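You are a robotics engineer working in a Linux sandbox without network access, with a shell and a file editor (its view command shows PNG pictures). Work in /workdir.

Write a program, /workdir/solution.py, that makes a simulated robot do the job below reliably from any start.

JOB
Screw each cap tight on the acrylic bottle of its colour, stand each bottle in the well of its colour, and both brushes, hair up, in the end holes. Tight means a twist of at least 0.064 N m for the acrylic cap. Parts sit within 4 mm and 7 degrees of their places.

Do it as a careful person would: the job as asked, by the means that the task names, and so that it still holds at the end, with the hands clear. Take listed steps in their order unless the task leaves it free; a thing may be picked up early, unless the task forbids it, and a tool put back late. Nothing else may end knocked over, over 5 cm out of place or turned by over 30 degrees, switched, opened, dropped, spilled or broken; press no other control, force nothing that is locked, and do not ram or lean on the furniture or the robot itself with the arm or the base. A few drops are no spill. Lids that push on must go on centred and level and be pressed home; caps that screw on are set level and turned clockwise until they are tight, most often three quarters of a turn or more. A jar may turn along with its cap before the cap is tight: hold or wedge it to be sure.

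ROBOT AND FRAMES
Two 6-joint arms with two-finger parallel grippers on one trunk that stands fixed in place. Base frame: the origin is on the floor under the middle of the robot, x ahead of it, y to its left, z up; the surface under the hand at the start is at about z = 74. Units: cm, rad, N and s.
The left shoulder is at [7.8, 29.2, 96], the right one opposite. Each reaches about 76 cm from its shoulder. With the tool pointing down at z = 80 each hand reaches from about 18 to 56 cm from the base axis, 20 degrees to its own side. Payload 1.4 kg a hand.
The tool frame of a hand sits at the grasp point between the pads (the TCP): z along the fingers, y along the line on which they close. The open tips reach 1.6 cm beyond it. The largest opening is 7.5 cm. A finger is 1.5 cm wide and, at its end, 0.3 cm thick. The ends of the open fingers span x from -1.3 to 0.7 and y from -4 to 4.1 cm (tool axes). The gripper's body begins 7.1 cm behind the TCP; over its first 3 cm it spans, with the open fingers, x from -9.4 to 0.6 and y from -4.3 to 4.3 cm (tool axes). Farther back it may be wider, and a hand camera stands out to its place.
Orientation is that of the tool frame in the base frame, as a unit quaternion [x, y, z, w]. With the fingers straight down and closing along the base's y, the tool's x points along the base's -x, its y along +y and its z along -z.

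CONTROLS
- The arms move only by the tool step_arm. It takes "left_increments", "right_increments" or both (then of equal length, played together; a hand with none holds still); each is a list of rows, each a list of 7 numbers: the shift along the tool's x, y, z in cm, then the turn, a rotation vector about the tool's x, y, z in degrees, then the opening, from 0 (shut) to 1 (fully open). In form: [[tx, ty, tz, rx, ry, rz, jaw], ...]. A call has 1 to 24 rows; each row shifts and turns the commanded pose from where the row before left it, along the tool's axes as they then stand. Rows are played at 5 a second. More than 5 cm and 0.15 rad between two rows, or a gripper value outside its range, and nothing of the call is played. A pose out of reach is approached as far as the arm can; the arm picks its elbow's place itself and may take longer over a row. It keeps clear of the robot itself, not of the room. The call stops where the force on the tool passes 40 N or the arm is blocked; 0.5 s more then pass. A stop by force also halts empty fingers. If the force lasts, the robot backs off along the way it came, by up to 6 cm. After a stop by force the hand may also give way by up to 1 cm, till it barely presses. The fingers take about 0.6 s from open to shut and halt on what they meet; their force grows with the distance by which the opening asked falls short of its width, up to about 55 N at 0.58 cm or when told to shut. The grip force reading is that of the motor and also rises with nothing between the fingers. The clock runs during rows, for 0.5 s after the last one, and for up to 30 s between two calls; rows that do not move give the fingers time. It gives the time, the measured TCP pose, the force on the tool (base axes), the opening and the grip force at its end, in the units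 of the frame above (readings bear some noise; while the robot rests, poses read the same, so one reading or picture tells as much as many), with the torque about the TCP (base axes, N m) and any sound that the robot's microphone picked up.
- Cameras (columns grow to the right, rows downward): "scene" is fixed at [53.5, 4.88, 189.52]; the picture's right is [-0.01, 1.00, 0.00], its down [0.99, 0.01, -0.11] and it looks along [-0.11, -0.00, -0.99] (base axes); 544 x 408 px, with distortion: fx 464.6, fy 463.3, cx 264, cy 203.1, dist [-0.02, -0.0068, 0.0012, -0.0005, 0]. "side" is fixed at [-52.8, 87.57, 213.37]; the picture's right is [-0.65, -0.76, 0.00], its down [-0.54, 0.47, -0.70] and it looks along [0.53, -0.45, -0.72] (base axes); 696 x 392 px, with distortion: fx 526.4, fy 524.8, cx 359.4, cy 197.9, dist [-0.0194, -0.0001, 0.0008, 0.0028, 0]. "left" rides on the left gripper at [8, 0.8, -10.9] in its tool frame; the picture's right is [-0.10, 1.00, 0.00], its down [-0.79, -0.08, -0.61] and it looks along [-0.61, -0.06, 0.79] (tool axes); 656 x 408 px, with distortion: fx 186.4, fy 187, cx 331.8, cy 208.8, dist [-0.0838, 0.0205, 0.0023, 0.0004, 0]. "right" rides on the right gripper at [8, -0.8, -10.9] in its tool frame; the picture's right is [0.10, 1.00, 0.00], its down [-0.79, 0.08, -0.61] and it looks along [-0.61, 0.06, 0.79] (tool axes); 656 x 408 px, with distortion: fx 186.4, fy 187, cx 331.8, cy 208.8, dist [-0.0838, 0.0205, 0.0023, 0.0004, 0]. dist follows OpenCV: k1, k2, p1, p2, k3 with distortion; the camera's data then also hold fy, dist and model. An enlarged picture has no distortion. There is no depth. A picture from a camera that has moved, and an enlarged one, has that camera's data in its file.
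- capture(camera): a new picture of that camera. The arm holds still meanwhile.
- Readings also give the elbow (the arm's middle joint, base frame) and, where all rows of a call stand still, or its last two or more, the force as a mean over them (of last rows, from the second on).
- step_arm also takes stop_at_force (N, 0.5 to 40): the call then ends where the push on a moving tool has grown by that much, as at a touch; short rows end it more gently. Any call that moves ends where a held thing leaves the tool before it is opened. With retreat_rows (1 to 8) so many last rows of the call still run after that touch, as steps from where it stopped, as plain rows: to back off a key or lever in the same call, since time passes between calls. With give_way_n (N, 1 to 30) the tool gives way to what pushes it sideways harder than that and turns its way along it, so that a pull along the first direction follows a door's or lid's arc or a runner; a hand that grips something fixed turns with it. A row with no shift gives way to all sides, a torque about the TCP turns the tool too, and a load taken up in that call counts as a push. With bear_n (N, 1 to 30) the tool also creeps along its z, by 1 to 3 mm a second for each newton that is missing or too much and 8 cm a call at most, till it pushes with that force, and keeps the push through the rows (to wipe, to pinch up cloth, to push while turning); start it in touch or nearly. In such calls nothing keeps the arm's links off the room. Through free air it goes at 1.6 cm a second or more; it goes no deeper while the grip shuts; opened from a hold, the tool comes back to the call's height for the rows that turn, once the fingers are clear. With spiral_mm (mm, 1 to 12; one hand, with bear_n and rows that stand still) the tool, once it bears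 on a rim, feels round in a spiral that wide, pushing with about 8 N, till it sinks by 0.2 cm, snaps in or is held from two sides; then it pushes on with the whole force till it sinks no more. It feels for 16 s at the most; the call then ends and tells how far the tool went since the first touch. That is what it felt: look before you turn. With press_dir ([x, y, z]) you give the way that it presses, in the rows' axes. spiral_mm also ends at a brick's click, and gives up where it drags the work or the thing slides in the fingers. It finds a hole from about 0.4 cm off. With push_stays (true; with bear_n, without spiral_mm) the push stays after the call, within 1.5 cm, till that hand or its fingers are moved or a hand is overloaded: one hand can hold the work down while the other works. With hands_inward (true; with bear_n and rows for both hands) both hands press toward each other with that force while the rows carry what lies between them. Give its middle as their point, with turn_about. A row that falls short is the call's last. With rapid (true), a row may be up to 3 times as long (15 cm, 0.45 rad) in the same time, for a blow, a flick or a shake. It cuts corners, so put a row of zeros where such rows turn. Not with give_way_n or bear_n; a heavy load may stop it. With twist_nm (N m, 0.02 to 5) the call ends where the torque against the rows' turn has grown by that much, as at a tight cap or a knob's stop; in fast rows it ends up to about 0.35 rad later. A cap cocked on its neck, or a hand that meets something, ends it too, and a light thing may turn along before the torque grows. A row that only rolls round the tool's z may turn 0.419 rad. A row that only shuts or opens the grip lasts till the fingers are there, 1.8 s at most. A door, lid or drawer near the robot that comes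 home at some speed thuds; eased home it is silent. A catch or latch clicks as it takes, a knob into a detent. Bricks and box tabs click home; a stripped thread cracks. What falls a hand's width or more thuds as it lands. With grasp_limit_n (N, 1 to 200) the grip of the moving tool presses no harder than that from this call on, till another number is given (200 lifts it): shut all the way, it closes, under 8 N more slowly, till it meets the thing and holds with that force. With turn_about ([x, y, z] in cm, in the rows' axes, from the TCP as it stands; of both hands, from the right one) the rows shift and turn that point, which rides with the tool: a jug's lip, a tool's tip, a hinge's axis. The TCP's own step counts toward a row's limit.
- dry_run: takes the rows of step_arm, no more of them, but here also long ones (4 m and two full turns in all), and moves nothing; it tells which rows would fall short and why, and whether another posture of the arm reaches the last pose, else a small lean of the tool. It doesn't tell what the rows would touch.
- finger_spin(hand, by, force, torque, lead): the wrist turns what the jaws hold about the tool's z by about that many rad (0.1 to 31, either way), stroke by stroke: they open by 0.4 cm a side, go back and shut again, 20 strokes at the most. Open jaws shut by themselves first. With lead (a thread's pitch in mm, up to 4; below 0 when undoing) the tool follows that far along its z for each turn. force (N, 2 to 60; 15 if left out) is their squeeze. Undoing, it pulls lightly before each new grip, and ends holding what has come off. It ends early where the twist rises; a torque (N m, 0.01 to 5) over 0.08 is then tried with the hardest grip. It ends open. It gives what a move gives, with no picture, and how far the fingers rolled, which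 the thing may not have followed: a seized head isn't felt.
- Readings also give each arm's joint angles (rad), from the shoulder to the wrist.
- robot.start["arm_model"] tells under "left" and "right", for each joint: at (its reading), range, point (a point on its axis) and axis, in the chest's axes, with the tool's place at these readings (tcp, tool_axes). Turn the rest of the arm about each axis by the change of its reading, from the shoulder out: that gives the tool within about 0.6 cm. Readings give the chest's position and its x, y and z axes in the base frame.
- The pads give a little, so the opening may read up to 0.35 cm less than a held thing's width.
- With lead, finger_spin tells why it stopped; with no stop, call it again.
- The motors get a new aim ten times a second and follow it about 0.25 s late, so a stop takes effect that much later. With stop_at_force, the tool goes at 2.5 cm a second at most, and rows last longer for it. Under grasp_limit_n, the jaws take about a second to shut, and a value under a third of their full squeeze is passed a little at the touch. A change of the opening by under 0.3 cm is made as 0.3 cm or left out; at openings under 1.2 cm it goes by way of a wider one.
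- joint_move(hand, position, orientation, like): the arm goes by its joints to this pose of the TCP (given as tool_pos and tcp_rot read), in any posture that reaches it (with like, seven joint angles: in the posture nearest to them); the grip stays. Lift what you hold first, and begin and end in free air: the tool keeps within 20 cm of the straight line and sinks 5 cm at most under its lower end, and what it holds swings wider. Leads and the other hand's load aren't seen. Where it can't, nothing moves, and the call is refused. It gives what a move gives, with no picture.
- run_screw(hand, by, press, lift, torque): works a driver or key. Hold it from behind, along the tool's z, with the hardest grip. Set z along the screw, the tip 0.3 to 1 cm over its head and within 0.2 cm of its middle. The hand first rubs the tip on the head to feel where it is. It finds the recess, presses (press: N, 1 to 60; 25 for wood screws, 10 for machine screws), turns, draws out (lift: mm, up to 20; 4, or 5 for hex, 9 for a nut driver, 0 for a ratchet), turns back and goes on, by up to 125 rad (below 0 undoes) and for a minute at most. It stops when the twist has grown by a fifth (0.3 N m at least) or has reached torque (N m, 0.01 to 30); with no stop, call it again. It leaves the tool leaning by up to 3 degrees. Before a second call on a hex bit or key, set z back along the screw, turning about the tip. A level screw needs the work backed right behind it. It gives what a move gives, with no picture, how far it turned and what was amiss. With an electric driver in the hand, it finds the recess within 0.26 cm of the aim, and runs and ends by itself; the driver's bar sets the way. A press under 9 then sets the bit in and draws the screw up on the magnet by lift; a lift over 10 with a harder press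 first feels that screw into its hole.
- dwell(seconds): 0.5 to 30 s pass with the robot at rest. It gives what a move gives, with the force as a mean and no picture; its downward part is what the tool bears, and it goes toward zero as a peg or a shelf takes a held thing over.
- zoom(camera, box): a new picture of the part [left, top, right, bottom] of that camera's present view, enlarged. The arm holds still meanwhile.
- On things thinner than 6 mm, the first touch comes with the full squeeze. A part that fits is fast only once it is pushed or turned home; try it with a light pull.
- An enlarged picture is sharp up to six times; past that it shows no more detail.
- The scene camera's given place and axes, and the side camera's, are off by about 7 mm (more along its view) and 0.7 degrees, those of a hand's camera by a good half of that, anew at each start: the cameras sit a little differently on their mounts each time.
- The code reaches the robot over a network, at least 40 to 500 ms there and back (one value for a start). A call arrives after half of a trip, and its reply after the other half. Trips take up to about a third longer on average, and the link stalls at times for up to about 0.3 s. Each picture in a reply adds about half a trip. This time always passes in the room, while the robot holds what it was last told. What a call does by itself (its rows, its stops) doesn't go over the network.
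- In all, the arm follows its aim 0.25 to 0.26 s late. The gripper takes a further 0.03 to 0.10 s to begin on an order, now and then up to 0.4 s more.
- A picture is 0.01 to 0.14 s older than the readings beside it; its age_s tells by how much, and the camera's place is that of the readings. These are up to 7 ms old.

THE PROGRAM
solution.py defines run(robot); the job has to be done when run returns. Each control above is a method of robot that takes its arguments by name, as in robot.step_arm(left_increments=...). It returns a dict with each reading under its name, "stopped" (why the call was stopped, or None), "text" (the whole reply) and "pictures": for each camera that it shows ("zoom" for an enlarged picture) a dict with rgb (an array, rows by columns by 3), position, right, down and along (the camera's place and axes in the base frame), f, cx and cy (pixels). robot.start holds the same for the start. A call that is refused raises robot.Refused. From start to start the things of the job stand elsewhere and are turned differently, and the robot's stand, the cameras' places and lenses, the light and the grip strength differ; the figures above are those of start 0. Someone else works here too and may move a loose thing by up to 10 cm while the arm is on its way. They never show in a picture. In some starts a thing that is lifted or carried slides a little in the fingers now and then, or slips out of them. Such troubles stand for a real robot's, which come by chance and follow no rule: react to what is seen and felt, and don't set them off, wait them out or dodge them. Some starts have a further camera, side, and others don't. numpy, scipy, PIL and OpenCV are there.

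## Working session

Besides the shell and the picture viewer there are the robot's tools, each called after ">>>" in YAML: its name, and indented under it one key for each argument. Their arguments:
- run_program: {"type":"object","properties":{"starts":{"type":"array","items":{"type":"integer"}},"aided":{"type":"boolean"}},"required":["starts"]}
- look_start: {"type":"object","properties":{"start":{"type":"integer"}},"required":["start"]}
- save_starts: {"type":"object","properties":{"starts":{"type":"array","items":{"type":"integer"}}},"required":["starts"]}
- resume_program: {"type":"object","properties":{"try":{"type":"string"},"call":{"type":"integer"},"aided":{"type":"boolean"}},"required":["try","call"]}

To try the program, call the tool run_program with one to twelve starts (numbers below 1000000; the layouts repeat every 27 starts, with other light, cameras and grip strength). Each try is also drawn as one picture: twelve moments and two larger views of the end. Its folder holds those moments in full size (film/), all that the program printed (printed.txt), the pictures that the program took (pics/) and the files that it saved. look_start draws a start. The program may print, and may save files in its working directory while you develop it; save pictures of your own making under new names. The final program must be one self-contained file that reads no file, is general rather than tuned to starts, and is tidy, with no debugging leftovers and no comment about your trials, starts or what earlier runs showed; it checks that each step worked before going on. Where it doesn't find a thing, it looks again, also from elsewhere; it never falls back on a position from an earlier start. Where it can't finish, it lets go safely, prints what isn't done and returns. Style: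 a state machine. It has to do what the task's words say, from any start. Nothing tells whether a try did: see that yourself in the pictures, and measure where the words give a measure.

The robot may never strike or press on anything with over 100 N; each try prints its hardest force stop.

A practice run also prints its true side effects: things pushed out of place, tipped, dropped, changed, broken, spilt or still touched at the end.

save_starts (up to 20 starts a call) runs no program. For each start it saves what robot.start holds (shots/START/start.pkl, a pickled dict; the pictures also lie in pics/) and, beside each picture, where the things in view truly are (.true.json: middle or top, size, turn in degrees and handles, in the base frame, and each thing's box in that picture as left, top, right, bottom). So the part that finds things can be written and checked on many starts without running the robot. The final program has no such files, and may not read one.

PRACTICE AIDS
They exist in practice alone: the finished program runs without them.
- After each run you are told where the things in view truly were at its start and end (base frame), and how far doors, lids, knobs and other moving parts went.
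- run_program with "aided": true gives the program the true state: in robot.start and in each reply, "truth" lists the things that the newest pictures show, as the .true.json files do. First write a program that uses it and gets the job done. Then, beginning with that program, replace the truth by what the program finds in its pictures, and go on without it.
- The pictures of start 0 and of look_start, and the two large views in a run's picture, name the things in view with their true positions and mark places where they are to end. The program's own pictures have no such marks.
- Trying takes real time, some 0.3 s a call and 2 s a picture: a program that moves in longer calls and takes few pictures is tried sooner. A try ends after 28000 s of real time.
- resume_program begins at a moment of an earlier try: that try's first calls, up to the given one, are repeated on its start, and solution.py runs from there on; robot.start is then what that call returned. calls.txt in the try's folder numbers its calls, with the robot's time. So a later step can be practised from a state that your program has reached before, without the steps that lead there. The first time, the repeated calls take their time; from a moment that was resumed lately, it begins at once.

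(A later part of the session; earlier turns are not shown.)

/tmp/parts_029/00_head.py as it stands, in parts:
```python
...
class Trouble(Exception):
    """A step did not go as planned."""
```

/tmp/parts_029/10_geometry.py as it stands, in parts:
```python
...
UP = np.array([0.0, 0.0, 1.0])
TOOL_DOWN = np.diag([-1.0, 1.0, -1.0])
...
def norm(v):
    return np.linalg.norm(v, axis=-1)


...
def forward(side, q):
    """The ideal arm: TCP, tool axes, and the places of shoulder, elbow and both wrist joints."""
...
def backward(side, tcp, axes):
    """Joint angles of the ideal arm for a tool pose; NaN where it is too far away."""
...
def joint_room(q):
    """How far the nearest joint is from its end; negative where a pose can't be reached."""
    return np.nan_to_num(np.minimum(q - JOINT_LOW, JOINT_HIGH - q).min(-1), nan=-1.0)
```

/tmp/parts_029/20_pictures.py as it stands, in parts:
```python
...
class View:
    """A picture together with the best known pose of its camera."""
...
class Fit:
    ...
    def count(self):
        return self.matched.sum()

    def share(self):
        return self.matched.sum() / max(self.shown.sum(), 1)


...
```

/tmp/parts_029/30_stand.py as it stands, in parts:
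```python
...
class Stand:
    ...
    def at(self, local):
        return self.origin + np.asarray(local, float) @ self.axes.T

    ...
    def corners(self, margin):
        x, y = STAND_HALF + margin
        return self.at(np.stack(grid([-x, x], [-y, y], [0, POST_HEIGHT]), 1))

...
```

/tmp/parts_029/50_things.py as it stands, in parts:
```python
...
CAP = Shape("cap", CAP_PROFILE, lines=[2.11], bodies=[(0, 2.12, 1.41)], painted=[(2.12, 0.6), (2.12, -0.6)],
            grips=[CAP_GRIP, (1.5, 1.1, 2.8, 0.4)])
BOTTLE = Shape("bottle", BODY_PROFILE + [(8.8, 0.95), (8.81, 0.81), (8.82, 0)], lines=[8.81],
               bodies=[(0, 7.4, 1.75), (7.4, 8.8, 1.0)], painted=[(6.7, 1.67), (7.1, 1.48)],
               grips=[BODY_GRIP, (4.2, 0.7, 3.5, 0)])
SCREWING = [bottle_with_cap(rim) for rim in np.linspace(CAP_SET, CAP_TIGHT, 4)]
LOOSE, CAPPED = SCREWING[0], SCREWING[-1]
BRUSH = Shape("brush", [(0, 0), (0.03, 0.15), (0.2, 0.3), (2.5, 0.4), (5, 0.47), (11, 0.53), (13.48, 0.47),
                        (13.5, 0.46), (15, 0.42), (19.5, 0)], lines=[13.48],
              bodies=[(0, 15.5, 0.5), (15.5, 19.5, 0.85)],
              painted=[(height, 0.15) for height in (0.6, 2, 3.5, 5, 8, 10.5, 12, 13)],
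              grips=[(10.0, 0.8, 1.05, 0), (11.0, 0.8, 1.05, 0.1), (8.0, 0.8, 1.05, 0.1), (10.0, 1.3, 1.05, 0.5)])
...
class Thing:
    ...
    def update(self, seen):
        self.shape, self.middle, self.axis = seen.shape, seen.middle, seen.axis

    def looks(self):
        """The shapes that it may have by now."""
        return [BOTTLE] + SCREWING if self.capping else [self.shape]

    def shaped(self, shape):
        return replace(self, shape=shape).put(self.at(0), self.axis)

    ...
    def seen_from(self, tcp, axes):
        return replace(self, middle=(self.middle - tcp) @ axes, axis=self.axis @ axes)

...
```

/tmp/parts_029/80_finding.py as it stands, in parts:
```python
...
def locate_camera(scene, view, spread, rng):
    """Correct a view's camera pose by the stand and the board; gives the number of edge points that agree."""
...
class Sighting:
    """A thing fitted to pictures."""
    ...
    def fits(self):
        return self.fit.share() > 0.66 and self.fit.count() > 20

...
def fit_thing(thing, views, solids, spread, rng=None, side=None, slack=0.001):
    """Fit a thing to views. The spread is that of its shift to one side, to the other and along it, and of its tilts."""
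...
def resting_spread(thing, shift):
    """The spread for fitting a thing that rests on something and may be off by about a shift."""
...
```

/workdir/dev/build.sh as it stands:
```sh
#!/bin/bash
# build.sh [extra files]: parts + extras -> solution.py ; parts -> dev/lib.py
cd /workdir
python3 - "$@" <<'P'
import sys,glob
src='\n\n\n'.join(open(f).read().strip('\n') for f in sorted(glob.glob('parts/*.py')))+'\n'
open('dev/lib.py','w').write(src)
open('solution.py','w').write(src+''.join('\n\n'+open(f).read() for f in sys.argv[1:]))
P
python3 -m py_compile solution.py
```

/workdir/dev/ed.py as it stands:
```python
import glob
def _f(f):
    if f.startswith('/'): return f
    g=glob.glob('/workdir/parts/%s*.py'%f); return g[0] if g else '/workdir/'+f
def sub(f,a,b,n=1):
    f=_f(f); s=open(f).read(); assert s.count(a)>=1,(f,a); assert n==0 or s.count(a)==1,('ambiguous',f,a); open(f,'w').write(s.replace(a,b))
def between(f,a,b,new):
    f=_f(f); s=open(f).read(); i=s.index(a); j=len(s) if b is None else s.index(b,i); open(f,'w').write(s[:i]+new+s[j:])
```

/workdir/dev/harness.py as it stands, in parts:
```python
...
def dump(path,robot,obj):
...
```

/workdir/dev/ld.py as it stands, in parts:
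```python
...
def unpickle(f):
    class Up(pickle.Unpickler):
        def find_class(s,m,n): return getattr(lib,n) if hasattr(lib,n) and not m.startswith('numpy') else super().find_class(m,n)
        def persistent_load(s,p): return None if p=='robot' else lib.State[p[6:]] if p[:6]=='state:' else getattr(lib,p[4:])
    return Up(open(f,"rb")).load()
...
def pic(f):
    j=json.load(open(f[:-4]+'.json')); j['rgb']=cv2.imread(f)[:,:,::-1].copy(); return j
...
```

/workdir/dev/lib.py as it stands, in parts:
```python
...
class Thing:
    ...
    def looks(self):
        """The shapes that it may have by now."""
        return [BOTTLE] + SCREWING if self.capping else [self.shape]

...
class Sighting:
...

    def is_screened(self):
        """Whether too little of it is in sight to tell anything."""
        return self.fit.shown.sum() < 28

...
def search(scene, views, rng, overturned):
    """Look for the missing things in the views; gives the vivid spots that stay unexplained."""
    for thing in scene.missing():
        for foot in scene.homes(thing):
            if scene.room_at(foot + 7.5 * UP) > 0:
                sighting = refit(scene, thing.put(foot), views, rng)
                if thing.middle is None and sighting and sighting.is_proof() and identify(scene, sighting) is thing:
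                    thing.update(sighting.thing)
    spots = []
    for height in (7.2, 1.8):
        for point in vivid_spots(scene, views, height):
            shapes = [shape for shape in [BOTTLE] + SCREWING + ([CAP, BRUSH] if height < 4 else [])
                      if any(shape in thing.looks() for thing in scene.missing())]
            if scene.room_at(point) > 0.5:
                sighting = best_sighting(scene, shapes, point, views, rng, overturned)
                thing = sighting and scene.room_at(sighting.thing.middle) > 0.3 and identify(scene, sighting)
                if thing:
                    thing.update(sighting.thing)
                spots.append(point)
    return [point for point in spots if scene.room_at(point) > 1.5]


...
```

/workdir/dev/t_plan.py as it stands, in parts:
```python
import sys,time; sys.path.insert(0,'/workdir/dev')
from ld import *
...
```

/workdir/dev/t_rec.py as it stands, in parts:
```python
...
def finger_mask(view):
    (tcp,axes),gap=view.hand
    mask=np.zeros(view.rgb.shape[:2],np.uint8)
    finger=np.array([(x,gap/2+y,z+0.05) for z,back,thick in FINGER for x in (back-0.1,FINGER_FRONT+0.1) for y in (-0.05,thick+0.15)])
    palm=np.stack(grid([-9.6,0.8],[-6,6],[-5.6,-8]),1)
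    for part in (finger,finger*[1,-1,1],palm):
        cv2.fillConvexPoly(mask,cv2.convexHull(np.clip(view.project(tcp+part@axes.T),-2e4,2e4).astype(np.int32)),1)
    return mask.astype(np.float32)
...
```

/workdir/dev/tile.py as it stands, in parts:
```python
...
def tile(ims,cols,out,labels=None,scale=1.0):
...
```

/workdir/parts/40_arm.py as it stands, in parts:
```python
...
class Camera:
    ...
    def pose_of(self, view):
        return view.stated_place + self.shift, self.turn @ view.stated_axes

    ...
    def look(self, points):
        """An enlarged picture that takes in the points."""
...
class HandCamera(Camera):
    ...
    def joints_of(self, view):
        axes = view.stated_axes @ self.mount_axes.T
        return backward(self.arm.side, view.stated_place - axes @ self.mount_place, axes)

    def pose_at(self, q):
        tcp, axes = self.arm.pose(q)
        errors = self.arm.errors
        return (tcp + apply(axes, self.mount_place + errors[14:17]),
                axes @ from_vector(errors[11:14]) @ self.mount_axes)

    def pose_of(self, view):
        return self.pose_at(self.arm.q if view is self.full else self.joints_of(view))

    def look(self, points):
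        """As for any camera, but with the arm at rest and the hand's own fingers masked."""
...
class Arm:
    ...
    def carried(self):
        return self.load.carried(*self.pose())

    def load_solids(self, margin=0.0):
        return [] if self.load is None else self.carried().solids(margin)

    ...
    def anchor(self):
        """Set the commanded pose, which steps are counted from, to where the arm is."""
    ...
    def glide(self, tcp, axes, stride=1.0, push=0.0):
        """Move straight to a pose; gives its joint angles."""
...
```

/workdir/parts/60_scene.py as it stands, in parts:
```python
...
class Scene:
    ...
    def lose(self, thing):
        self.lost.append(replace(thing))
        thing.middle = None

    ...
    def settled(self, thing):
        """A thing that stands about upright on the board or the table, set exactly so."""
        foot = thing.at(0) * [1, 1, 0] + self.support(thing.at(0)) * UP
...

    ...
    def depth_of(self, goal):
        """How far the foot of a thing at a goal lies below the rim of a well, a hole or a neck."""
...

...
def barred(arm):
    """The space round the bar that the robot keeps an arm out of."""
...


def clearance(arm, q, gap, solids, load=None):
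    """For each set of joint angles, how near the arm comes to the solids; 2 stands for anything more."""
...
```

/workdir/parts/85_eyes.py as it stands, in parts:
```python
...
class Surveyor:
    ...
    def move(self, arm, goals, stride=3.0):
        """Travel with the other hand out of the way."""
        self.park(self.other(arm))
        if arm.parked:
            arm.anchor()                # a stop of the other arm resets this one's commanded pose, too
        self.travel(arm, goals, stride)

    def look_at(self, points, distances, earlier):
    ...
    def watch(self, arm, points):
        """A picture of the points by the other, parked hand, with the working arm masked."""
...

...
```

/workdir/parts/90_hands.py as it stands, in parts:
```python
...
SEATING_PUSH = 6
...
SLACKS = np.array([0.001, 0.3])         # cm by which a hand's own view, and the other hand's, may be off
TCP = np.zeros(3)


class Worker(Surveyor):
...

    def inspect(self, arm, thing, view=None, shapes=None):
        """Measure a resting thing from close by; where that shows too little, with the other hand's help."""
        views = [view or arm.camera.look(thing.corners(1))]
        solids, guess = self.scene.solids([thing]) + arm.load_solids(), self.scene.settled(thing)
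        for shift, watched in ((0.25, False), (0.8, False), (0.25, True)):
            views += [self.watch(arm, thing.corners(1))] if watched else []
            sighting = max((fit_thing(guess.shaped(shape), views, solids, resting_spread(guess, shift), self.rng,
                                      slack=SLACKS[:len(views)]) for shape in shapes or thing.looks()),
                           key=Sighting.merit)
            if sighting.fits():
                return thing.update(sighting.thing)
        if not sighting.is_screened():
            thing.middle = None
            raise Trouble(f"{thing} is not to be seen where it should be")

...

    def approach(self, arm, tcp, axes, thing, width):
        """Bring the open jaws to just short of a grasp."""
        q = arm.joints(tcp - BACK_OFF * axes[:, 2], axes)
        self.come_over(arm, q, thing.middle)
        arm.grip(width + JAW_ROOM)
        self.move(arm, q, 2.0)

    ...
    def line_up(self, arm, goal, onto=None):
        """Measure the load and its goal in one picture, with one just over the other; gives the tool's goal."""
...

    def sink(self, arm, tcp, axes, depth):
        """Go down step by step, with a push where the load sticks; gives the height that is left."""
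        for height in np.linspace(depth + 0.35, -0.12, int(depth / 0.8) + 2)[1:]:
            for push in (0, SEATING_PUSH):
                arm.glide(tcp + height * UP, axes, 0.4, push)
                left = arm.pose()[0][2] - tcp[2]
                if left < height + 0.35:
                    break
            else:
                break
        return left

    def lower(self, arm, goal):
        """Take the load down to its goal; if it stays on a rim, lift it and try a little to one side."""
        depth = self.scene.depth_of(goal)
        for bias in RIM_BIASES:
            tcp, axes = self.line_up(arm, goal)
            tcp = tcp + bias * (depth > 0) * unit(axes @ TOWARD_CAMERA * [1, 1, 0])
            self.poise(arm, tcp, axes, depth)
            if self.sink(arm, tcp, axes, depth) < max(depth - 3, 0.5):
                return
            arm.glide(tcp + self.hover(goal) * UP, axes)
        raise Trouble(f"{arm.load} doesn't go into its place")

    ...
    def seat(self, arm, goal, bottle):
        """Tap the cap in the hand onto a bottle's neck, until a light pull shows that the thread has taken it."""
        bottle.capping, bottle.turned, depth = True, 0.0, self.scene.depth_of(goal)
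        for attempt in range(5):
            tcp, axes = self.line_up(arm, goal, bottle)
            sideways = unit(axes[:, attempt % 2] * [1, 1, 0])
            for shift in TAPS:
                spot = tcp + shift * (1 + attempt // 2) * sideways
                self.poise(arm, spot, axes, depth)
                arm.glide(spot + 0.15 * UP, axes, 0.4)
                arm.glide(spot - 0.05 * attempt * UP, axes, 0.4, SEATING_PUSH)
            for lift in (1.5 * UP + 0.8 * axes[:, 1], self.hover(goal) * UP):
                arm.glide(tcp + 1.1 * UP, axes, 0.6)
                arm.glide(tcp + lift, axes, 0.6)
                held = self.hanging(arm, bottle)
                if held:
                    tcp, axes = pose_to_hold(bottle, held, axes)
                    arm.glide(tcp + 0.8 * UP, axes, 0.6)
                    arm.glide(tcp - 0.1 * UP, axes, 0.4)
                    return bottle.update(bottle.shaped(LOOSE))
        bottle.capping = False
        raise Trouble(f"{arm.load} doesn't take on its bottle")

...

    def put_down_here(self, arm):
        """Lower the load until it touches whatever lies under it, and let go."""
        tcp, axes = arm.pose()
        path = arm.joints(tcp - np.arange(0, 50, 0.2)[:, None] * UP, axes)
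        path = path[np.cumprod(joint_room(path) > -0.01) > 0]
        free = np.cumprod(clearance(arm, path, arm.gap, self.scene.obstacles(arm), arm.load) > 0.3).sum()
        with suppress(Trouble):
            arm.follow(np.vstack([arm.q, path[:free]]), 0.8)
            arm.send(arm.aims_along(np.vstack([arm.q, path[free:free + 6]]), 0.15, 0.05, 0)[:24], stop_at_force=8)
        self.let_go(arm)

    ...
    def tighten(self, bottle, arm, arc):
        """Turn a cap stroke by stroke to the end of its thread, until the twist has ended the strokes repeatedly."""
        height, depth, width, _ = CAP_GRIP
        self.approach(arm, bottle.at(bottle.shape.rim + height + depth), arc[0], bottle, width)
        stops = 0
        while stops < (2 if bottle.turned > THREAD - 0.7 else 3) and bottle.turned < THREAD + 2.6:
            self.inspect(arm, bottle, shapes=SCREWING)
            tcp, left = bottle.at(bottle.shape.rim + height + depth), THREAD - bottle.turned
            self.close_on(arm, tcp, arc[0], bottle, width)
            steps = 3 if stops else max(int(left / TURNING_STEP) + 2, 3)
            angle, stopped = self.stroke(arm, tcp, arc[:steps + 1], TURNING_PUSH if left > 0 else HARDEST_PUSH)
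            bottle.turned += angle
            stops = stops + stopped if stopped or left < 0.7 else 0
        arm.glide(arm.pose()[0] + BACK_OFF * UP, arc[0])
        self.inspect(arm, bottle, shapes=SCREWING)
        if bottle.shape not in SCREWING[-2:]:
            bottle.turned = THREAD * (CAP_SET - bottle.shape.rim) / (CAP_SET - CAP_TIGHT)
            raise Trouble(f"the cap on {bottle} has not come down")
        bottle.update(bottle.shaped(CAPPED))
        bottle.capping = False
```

```bash
cd /workdir && cat > /tmp/e3.py <<'E'
import sys; sys.path.insert(0,'/workdir/dev')
from ed import *
sub('50','''        return [BOTTLE] + SCREWING if self.capping else [self.shape]''','''        return [BOTTLE, LOOSE, CAPPED] if self.capping else [self.shape]''')
sub('80','''[shape for shape in [BOTTLE] + SCREWING + ([CAP, BRUSH] if height < 4 else [])''','''[shape for shape in [BOTTLE, LOOSE, CAPPED] + ([CAP, BRUSH] if height < 4 else [])''')
sub('80','''    def is_screened(self):''','''    def bears_out(self):
        """Whether it agrees with what was expected, if only faintly, as it does in a shadow."""
        return self.fit.share() > 0.55 and self.fit.count() > 20 and self.painted > 0.6 and self.strain < 4

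    def is_screened(self):''')
between('90','    def inspect(self, arm','    def approach(','''    def inspect(self, arm, thing, view=None, shapes=None, watched=False):
        """Measure a resting thing from close by; where that shows too little, with the other hand's help."""
        views, faint = [view or arm.camera.look(thing.corners(1))], None
        solids, guess = self.scene.solids([thing]) + arm.load_solids(), self.scene.settled(thing)
        for shift, helped in ((0.25, watched), (0.8, watched), (0.25, True)):
            if helped and len(views) == 1:
                views.append(self.watch(arm, thing.corners(1)))
            sighting = max((fit_thing(guess.shaped(shape), views, solids, resting_spread(guess, shift), self.rng,
                                      slack=SLACKS[:len(views)]) for shape in shapes or thing.looks()),
                           key=Sighting.merit)
            if sighting.fits():
                return thing.update(sighting.thing)
            if not faint and shift < 0.5 and sighting.bears_out():
                faint = sighting
        if faint:
            thing.update(faint.thing)
        elif not sighting.is_screened():
            self.scene.lose(thing)
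            raise Trouble(f"{thing} is not to be seen where it should be")

    def inspect_load(self, arm, view):
        """Measure how a thing lies in the fingers; gives how far its ends have slid, or None if it isn't made out."""
        before, pose, load = arm.load, arm.pose(), arm.carried()
        for views in ([view, self.watch(arm, load.corners(1))], [view]):
            best, *looser = (fit_thing(load, views, self.scene.solids(), spread, self.rng, pose[1][:, 1],
                                       SLACKS[:len(views)]) for spread in LOAD_SPREADS)
            for sighting in looser:
                if sighting.fit.share() > best.fit.share() + 0.07 and sighting.fit.count() > best.fit.count():
                    best = sighting
            if best.fits():
                arm.load = best.thing.seen_from(*pose)
                return norm(arm.load.at([0, before.shape.length]) - before.at([0, before.shape.length])).max()
        return None

''')
sub('90','''TCP = np.zeros(3)
''','''LOAD_SPREADS = [(0.06, 0.1, 0.1, 0.008, 0.015),       # of a load that has stayed as it was,
                (0.1, 0.4, 0.4, 0.008, 0.015),        # of one that has slid,
                (0.1, 0.5, 0.6, 0.02, 0.2)]           # and of one that has turned, too
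TCP = np.zeros(3)
''')
between('90','    def sink(self','    def lower(self','''    def sink(self, arm, tcp, axes, depth):
        """Go down step by step, with a push where the load sticks; gives the height that is left."""
        for height in np.linspace(depth + 0.35, -0.12, int(depth / 0.8) + 2)[1:]:
            arm.glide(tcp + height * UP, axes, 0.4)
            if arm.pose()[0][2] - tcp[2] > height + 0.35:
                arm.glide(tcp + height * UP, axes, 0.4, SEATING_PUSH)
                miss = arm.pose()[0] - tcp - height * UP
                if miss[2] > (0.35 if norm(miss[:2]) < 0.6 else -0.05):     # a load that tips on a rim drags the hand
                    break
        return arm.pose()[0][2] - tcp[2]

''')
sub('90','''        bottle.capping, bottle.turned, depth = True, 0.0, self.scene.depth_of(goal)
        for attempt in range(5):
            tcp, axes = self.line_up(arm, goal, bottle)
            sideways''','''        depth = self.scene.depth_of(goal)
        for attempt in range(5):
            tcp, axes = self.line_up(arm, goal, bottle)
            bottle.capping, bottle.turned = True, 0.0
            sideways''')
sub('90','''                    return bottle.update(bottle.shaped(LOOSE))
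        bottle.capping = False
''','''                    return bottle.update(bottle.shaped(LOOSE))
            bottle.capping = False
''')
sub('90','''        self.inspect(arm, bottle, shapes=SCREWING)
        if bottle.shape not in''','''        self.inspect(arm, bottle, shapes=SCREWING, watched=True)
        if bottle.shape not in''')
sub('90','''    def put_down_here(self''','''    def back_out(self, arm):
        """Draw a hand away from the robot's bar if it has been halted there."""
        tcp, axes = arm.pose()
        if arm.fell_short and clearance(arm, arm.q, arm.gap, barred(arm), arm.load) < 1.5:
            arm.glide(tcp + [1.5, 0, 0], axes)

    def put_down_here(self''')
sub('95','''            arm.anchor()
            if arm.load is not None and arm.gap > 0.5 and with_care:''','''            arm.anchor()
            worker.back_out(arm)
            if arm.load is not None and arm.gap > 0.5 and with_care:''')
E
python3 /tmp/e3.py; dev/build.sh; cat dev/t_plan.py dev/plan_all.sh
```

```text
import sys,time; sys.path.insert(0,'/workdir/dev')
from ld import *
def prep(s):
    sc=true_scene(s)
    for c in sc.caps:
        if c.tilt()>0.05:
            l=(c.middle-sc.board.centre)@sc.board.axes
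            out=sc.board.axes@([np.sign(l[0]),0,0] if BOARD_HALF[0]-abs(l[0])<BOARD_HALF[1]-abs(l[1]) else [0,np.sign(l[1]),0])
            t=c.tilt(); c.axis=np.cos(t)*UP+np.sin(t)*out
    sc.lay_rests()
    for a in sc.arms: a.q=PARKED; a.parked=True
    return sc
def desc(t):
    tcp,ax=t.arm.pose(t.pick)
    return '%s%s %s cost %.2f lean %.0f th %.0f from %s -> %s %s%s'%(t.thing.shape.name,t.thing.paint,t.arm.name[0],t.cost,np.degrees(np.arccos(-ax[2,2])),-np.degrees(np.arctan2(t.held.axis[0],-t.held.axis[2])),t.thing.middle,t.goal.at(0),'LYING' if t.goal.tilt()>1 else '','ONTO' if t.onto else '')
_mr=lib.make_room
def mr(*a):
    r=_mr(*a); print('     make room',r is not None,[str(t) for t in a[2]]); return r
lib.make_room=mr
def dry(t,sc):
    """the routes that the transfer needs"""
    a=t.arm; w=object.__new__(Worker); w.scene=sc
    def go(q):
        if route(sc,a,q) is None: raise Trouble('no route')
        a.q=q
    tcp,axes=a.pose(t.pick); q=a.joints(tcp-BACK_OFF*axes[:,2],axes)
    way=rise(a,q,CEILING)
    if way is None: raise Trouble('no way down')
    go(way[-1]); a.opening=a.gap=t.width+JAW_ROOM; go(q); a.q=t.pick; a.opening=0; a.gap=t.width; a.load=t.held
    with sc.hiding([t.thing]):
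        goal,q=handiest(sc,a,[(t.goal,0)]); tcp,axes=a.pose(q); above=a.joints(tcp+w.hover(goal)*UP,axes)
        way=rise(a,above,CEILING)
        if way is None: raise Trouble('no way down 2')
        go(way[-1]); go(above)
    a.load=None; a.opening=a.gap=t.width+RELEASE_ROOM; a.q=a.joints(tcp-BACK_OFF*axes[:,2],axes)
    commit(t); go(PARKED)
def commit(t):
    if t.onto: t.onto.update(t.onto.shaped(LOOSE)); t.onto.capping=True; t.thing.middle=None
    else: t.thing.update(t.goal)
def play(sc,limit=60,say=print):
    job=object.__new__(Job); job.scene=sc; n=0
    for it in range(limit):
        st=job.choose()
        if st is State.TIGHTEN:
            b=job.subject; b.update(b.shaped(CAPPED)); b.capping=False
        elif st is State.PICK:
            t=job.transfer; say('    ',desc(t)); n+=1
            try: dry(t,sc)
            except Trouble as e:
                say('     TROUBLE',e); t.thing.failures+=1; a=t.arm; a.load=None; a.q=PARKED; a.opening=a.gap=5
        else: break
    return n,job.undone()
if __name__=='__main__':
  for s in map(int,sys.argv[1:]):
    t0=time.time(); sc=prep(s); print('== start',s,sc.stand.origin,np.degrees(sc.stand.yaw))
    n,u=play(sc)
    for l in u: print('NONE',l)
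    print('   time %.1f n %d'%(time.time()-t0,n),flush=True)
cd /workdir; dev/build.sh; (python3 dev/t_plan.py $(seq 0 13) > /tmp/plan1.txt & python3 dev/t_plan.py $(seq 14 26) > /tmp/plan2.txt; wait); cat /tmp/plan1.txt /tmp/plan2.txt > /tmp/plan.txt; grep -c cost /tmp/plan.txt; awk '/==/{s=$3} /NONE|make room|LYING|TROUBLE/{print s,$0} /time/{t=t" "$2"/"$4} END{print t}' /tmp/plan.txt | uniq
```

```bash
cd /workdir && cat > /tmp/e4.py <<'E'
import sys; sys.path.insert(0,'/workdir/dev')
from ed import *
sub('90','''                    return bottle.update(bottle.shaped(LOOSE))
            bottle.capping = False
''','''                    return bottle.update(bottle.shaped(LOOSE))
        bottle.capping = False
''')
E
python3 /tmp/e4.py; dev/build.sh; (python3 dev/t_plan.py 6 26 4 > /tmp/p1.txt & python3 dev/t_plan.py 21 23 24 25 > /tmp/p2.txt; wait); grep -h "==\|NONE\|make room\|TROUBLE\|time\|from \[1\|from \[ 1\|from \[ *20" /tmp/p1.txt /tmp/p2.txt; sed -n '/^954/,/^1009/p' runs/029_start37/calls.txt | cut -c1-100 | head -70; ls runs/029_start37/pics | tail -3
```

```text
== start 6 [37.6  8.  74.6] 0.0
     cap4 l cost 2.31 lean 10 th -10 from [20.6 40.  75.6] -> [27.   -5.4  82.92] ONTO
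     make room True ['the bottle of well 4', 'the cap of well 4']
     cap3 r cost 2.86 lean 10 th -10 from [17.3 -7.5 75.6] -> [ 42.   -16.    82.93] ONTO
   time 43.6 n 19
== start 26 [ 46.4 -13.9  74.6] -45.0
     make room True ['the bottle of well 4', 'the cap of well 4']
     cap3 r cost 2.09 lean 10 th -10 from [ 19.2 -15.3  75.6] -> [ 26.88 -39.64  82.93] ONTO
   time 30.3 n 20
== start 4 [42.6  8.  74.6] 0.0
     make room True ['the bottle of well 4', 'the cap of well 4']
     cap3 r cost 2.38 lean 10 th -10 from [ 20.5 -18.6  75.4] -> [ 31.  -20.   74.6] 
     make room True ['the bottle of well 5', 'the cap of well 5']
   time 42.9 n 23
== start 21 [42.6 -2.  74.6] 0.0
     cap0 r cost 2.51 lean 10 th -10 from [ 20.2 -35.7  75.3] -> [ 31.  -32.   74.6] 
   time 31.3 n 21
== start 23 [ 42.6 -12.   74.6] 0.0
     cap4 l cost 2.39 lean 10 th -10 from [20.2  8.  75.4] -> [31.   6.  74.6] 
   time 15.6 n 16
== start 24 [42.6 -2.  74.6] 0.0
     make room True ['the bottle of well 3', 'the cap of well 3']
     cap2 l cost 2.29 lean 10 th -10 from [20.3 30.1 75.4] -> [29.  16.  74.6] 
   time 41.2 n 22
== start 25 [42.6  3.  74.6] 0.0
     cap1 r cost 1.90 lean 10 th -10 from [ 20.4 -14.3  75.4] -> [ 29.  -15.   74.6] 
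   time 28.7 n 21
954 1625.8 s joint_move
955 1631.0 s step_arm
956 1631.1 s zoom
957 1631.4 s zoom
958 1631.8 s zoom
959 1632.1 s zoom
960 1632.3 s zoom
961 1632.4 s zoom
962 1632.6 s zoom
963 1632.7 s zoom
964 1632.8 s zoom
965 1633.0 s zoom
966 1633.1 s zoom
967 1635.5 s joint_move
968 1638.7 s step_arm
969 1638.8 s zoom
970 1641.3 s step_arm
971 1641.4 s zoom
972 1644.4 s step_arm
973 1644.4 s zoom
974 1646.9 s step_arm
975 1647.0 s zoom
976 1651.7 s step_arm
977 1652.6 s joint_move
978 1657.0 s step_arm
979 1657.1 s zoom
980 1660.0 s step_arm
981 1660.1 s zoom
982 1663.1 s step_arm
983 1663.2 s zoom
984 1665.6 s step_arm
985 1665.7 s zoom
986 1668.9 s step_arm
987 1669.0 s zoom
988 1671.4 s step_arm
989 1671.4 s zoom
990 1686.8 s step_arm
991 1686.8 s zoom
992 1690.9 s step_arm
993 1691.0 s zoom
994 1696.4 s step_arm
995 1696.5 s zoom
996 1705.1 s step_arm
997 1705.2 s zoom
998 1710.2 s step_arm
999 1710.3 s zoom
1000 1714.9 s step_arm
1001 1715.0 s zoom
1002 1718.0 s step_arm
1003 1718.1 s zoom
1004 1723.3 s step_arm
1005 1723.4 s zoom
1006 1726.4 s step_arm
1007 1726.5 s zoom
1008 1729.5 s step_arm
1009 1729.6 s zoom
993_zoom.png
994_zoom.json
994_zoom.png
```

```bash
cd /workdir && ls runs/029_start37/pics | grep "^9[5-9]\|^100" | grep png | tr '\n' ' '; cat runs/029_start37/pics/993_zoom.json; cat > dev/t_resurvey.py <<'E'
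import sys,time; sys.path.insert(0,'/workdir/dev')
from t_rec import *
def job_at(run,call):
    job=unpickle('/workdir/runs/%s/ck_%d.pkl'%(run,call))
    for a in job.scene.arms:
        if not hasattr(a,'shift'):
            near=backward(a.side,np.array([25.0,15*a.side,80]),TOOL_DOWN); a.shift=a.pose(near)[0]-forward(a.side,near)[0]
    job.scene.__dict__.setdefault('lost',[]); return job
def views_of(run,job,a,b):
    w=job.worker; out=[]
    for n in range(a,b+1):
        f='/workdir/runs/%s/pics/%03d_zoom.png'%(run,n)
        if not os.path.exists(f): continue
        v=View(pic(f)); v.n=n
        if v.stated_place[2]>150: v.place,v.axes=w.overhead.pose_of(v); locate_camera(job.scene,v,(0.002,0.15),w.rng)
        else:
            arm=max(w.arms,key=lambda a:np.nan_to_num(joint_room(a.camera.joints_of(v)),nan=-9)+0.01*a.side*v.stated_place[1])
            best=None
            for arm in w.arms:
                q=arm.camera.joints_of(v)
                if np.isnan(q).any() or joint_room(q)<0: continue
                u=View(pic(f)); u.n=n; u.place,u.axes=arm.camera.pose_at(q); u.hand=(arm.pose(q),arm.gap); u.hidden=finger_mask(u).astype(np.uint8)
                c=locate_camera(job.scene,u,(0.012,0.35),w.rng)+0.01*arm.side*v.stated_place[1]
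                if best is None or c>best[0]: best=(c,u)
            v=best[1]
        out.append(v)
    return out
E
cat > /tmp/t37.py <<'E'
import sys; sys.path.insert(0,'/workdir/dev')
from t_resurvey import *
job=job_at('029_start37',954); V=views_of('029_start37',job,950,1012); print([(v.n,v.covariance is not None) for v in V])
pickle.dump([{k:x for k,x in v.__dict__.items() if k not in('softened','edge_field','tint')} for v in V],open('/tmp/v37.pkl','wb'))
tile([cv2.resize(v.rgb[:,:,::-1],(328,204)) for v in V[-24:]],4,'view/a.png',[str(v.n) for v in V[-24:]])
E
python3 /tmp/t37.py
```

```text
951_zoom.png 956_zoom.png 959_zoom.png 965_zoom.png 966_zoom.png 968_zoom.png 969_zoom.png 981_zoom.png 983_zoom.png 986_zoom.png 990_zoom.png 991_zoom.png 993_zoom.png 994_zoom.png {"position": [39.7, 12.11, 96.08], "right": [-0.1416, 0.9899, -0.0161], "down": [0.7708, 0.1204, 0.6255], "along": [0.621, 0.0761, -0.7801], "f": 344.4, "cx": 303.5, "cy": 236.7, "age_s": 0.035}[(951, True), (956, True), (959, False), (965, True), (966, True), (968, True), (969, True), (981, True), (983, True), (986, True), (990, True), (991, True), (993, True), (994, True)]
```

View /workdir/view/a.png

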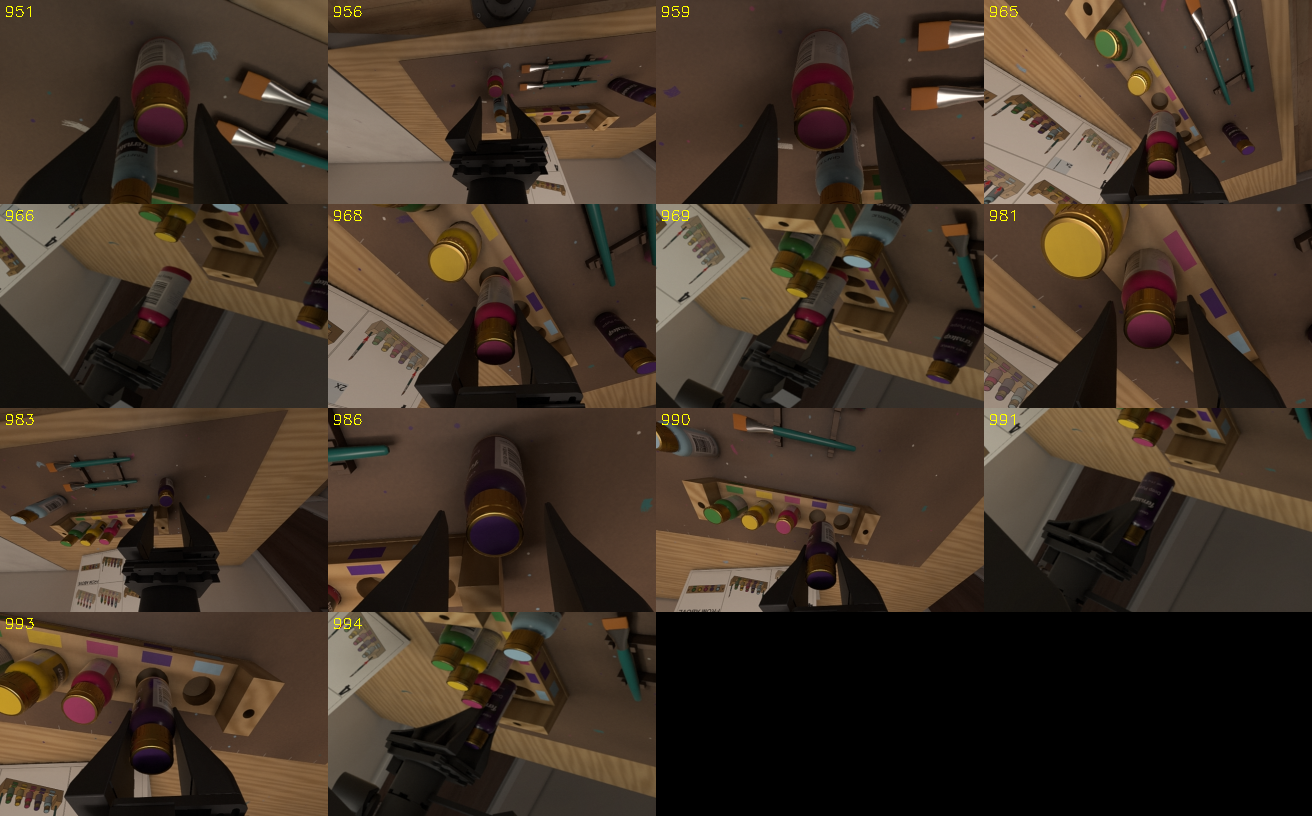

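```bash
cd /workdir && ls runs/029_start37/pics | grep "zoom.png" | sort -n | sed 's/_zoom.png//' | tr '\n' ' ' | cut -c1-3000; echo; grep -c zoom runs/029_start37/calls.txt; tail -2 runs/029_start37/calls.txt; grep zoom runs/029_start37/calls.txt | awk '{print NR,$1}' | awk '$2>=950 && $2<=1012' | tr '\n' ';'
```

```text
006 007 012 014 018 021 025 027 031 034 041 044 046 050 054 057 059 062 066 067 068 069 070 071 072 073 074 075 076 080 082 084 087 092 094 096 099 101 103 107 110 119 120 122 123 140 141 147 149 152 163 177 188 199 210 220 222 225 231 232 234 235 240 245 248 253 254 256 257 263 268 271 277 278 280 281 303 304 307 308 309 310 325 326 331 333 336 346 356 366 375 386 395 402 405 410 411 413 414 417 418 424 429 432 433 437 438 440 441 446 452 455 459 460 462 463 481 482 487 489 492 502 513 524 536 548 561 563 566 570 571 573 574 580 582 585 592 593 595 596 601 606 609 615 616 618 619 636 637 642 644 647 657 666 677 687 697 706 718 720 723 727 728 730 731 751 752 758 763 766 775 786 796 806 820 830 834 837 842 843 845 846 855 857 860 866 867 869 870 880 885 888 896 897 898 899 900 901 902 903 904 905 906 909 911 913 915 920 922 924 926 928 930 934 937 942 943 945 946 951 956 959 965 966 968 969 981 983 986 990 991 993 994 1014 1015 1019 1020 1021 1022 1023 1024 1025 1026 1027 1028 1029 1032 1034 1036 1038 1042 1044 1046 1048 1050 1052 1054 1056 1058 1060 1062 1064 1067 1069 1071 1073 1076 1077 1078 1079 1080 1081 1082 1083 1084 1085 1086 1089 1091 1093 1095 1099 1101 1103 1105 1107 1109 1111 1113 1115 1119 1121 1123 1125 1129 1131 1133 1135 1136 1137 1138 1139 1140 1141 1142 1143 1144 1145 1148 1150 1152 1154 1158 1160 1162 1164 1166 1168 1171 1173 1175 1177 1179 1181 1184 1187 1192 1193 1195 1196 1210 1212 1215 1221 1222 1225 1226 1239 1242 1245 1252 1253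 1255 1256 1268 1273 1277 1279 1281 1282 1283 1284 1285 1286 1287 1288 1289 1290 1291 1295 1297 1299 1302 1306 1308 1310 1313 1315 1317 1320 1323 1325 1327 1329 1331 1333 1335 1337 1340 1344 1348 1350 1353 1354 1355 1356 1357 1358 1359 1360 1361 1362 1363 1366 1368 1370 1373 1377 1379 1381 1383 1385 1387 1391 1395 1397 1400 1401 1402 1403 1404 1405 1406 1407 1408 1409 1410 1413 1415 1417 1419 1423 1425 1427 1429 1431 1433 1437 1441 1443 

430
1374 2431.8 s joint_move
1375 2436.9 s step_arm
234 952;235 953;236 956;237 957;238 958;239 959;240 960;241 961;242 962;243 963;244 964;245 965;246 966;247 969;248 971;249 973;250 975;251 979;252 981;253 983;254 985;255 987;256 989;257 991;258 993;259 995;260 997;261 999;262 1001;263 1003;264 1005;265 1007;266 1009;267 1012;
```

```bash
cd /workdir && cat > /tmp/fix.py <<'E'
import sys; sys.path.insert(0,'/workdir/dev')
from ed import *
sub('dev/t_resurvey.py','''    for n in range(a,b+1):
        f='/workdir/runs/%s/pics/%03d_zoom.png'%(run,n)
        if not os.path.exists(f): continue
''','''    calls=[int(l.split()[0]) for l in open('/workdir/runs/%s/calls.txt'%run) if 'zoom' in l]
    files=sorted(glob.glob('/workdir/runs/%s/pics/*_zoom.png'%run),key=lambda f:int(os.path.basename(f).split('_')[0]))
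    for n,f in zip(calls,files):
        if not a<=n<=b: continue
''')
E
python3 /tmp/fix.py; sed -i 's/950,1012/956,1009/' /tmp/t37.py; python3 /tmp/t37.py
```

```text
[(956, True), (957, True), (958, True), (959, True), (960, True), (961, True), (962, True), (963, True), (964, True), (965, True), (966, True), (969, True), (971, True), (973, True), (975, True), (979, True), (981, True), (983, True), (985, True), (987, True), (989, True), (991, True), (993, True), (995, True), (997, True), (999, True), (1001, True), (1003, True), (1005, True), (1007, True), (1009, True)]
```

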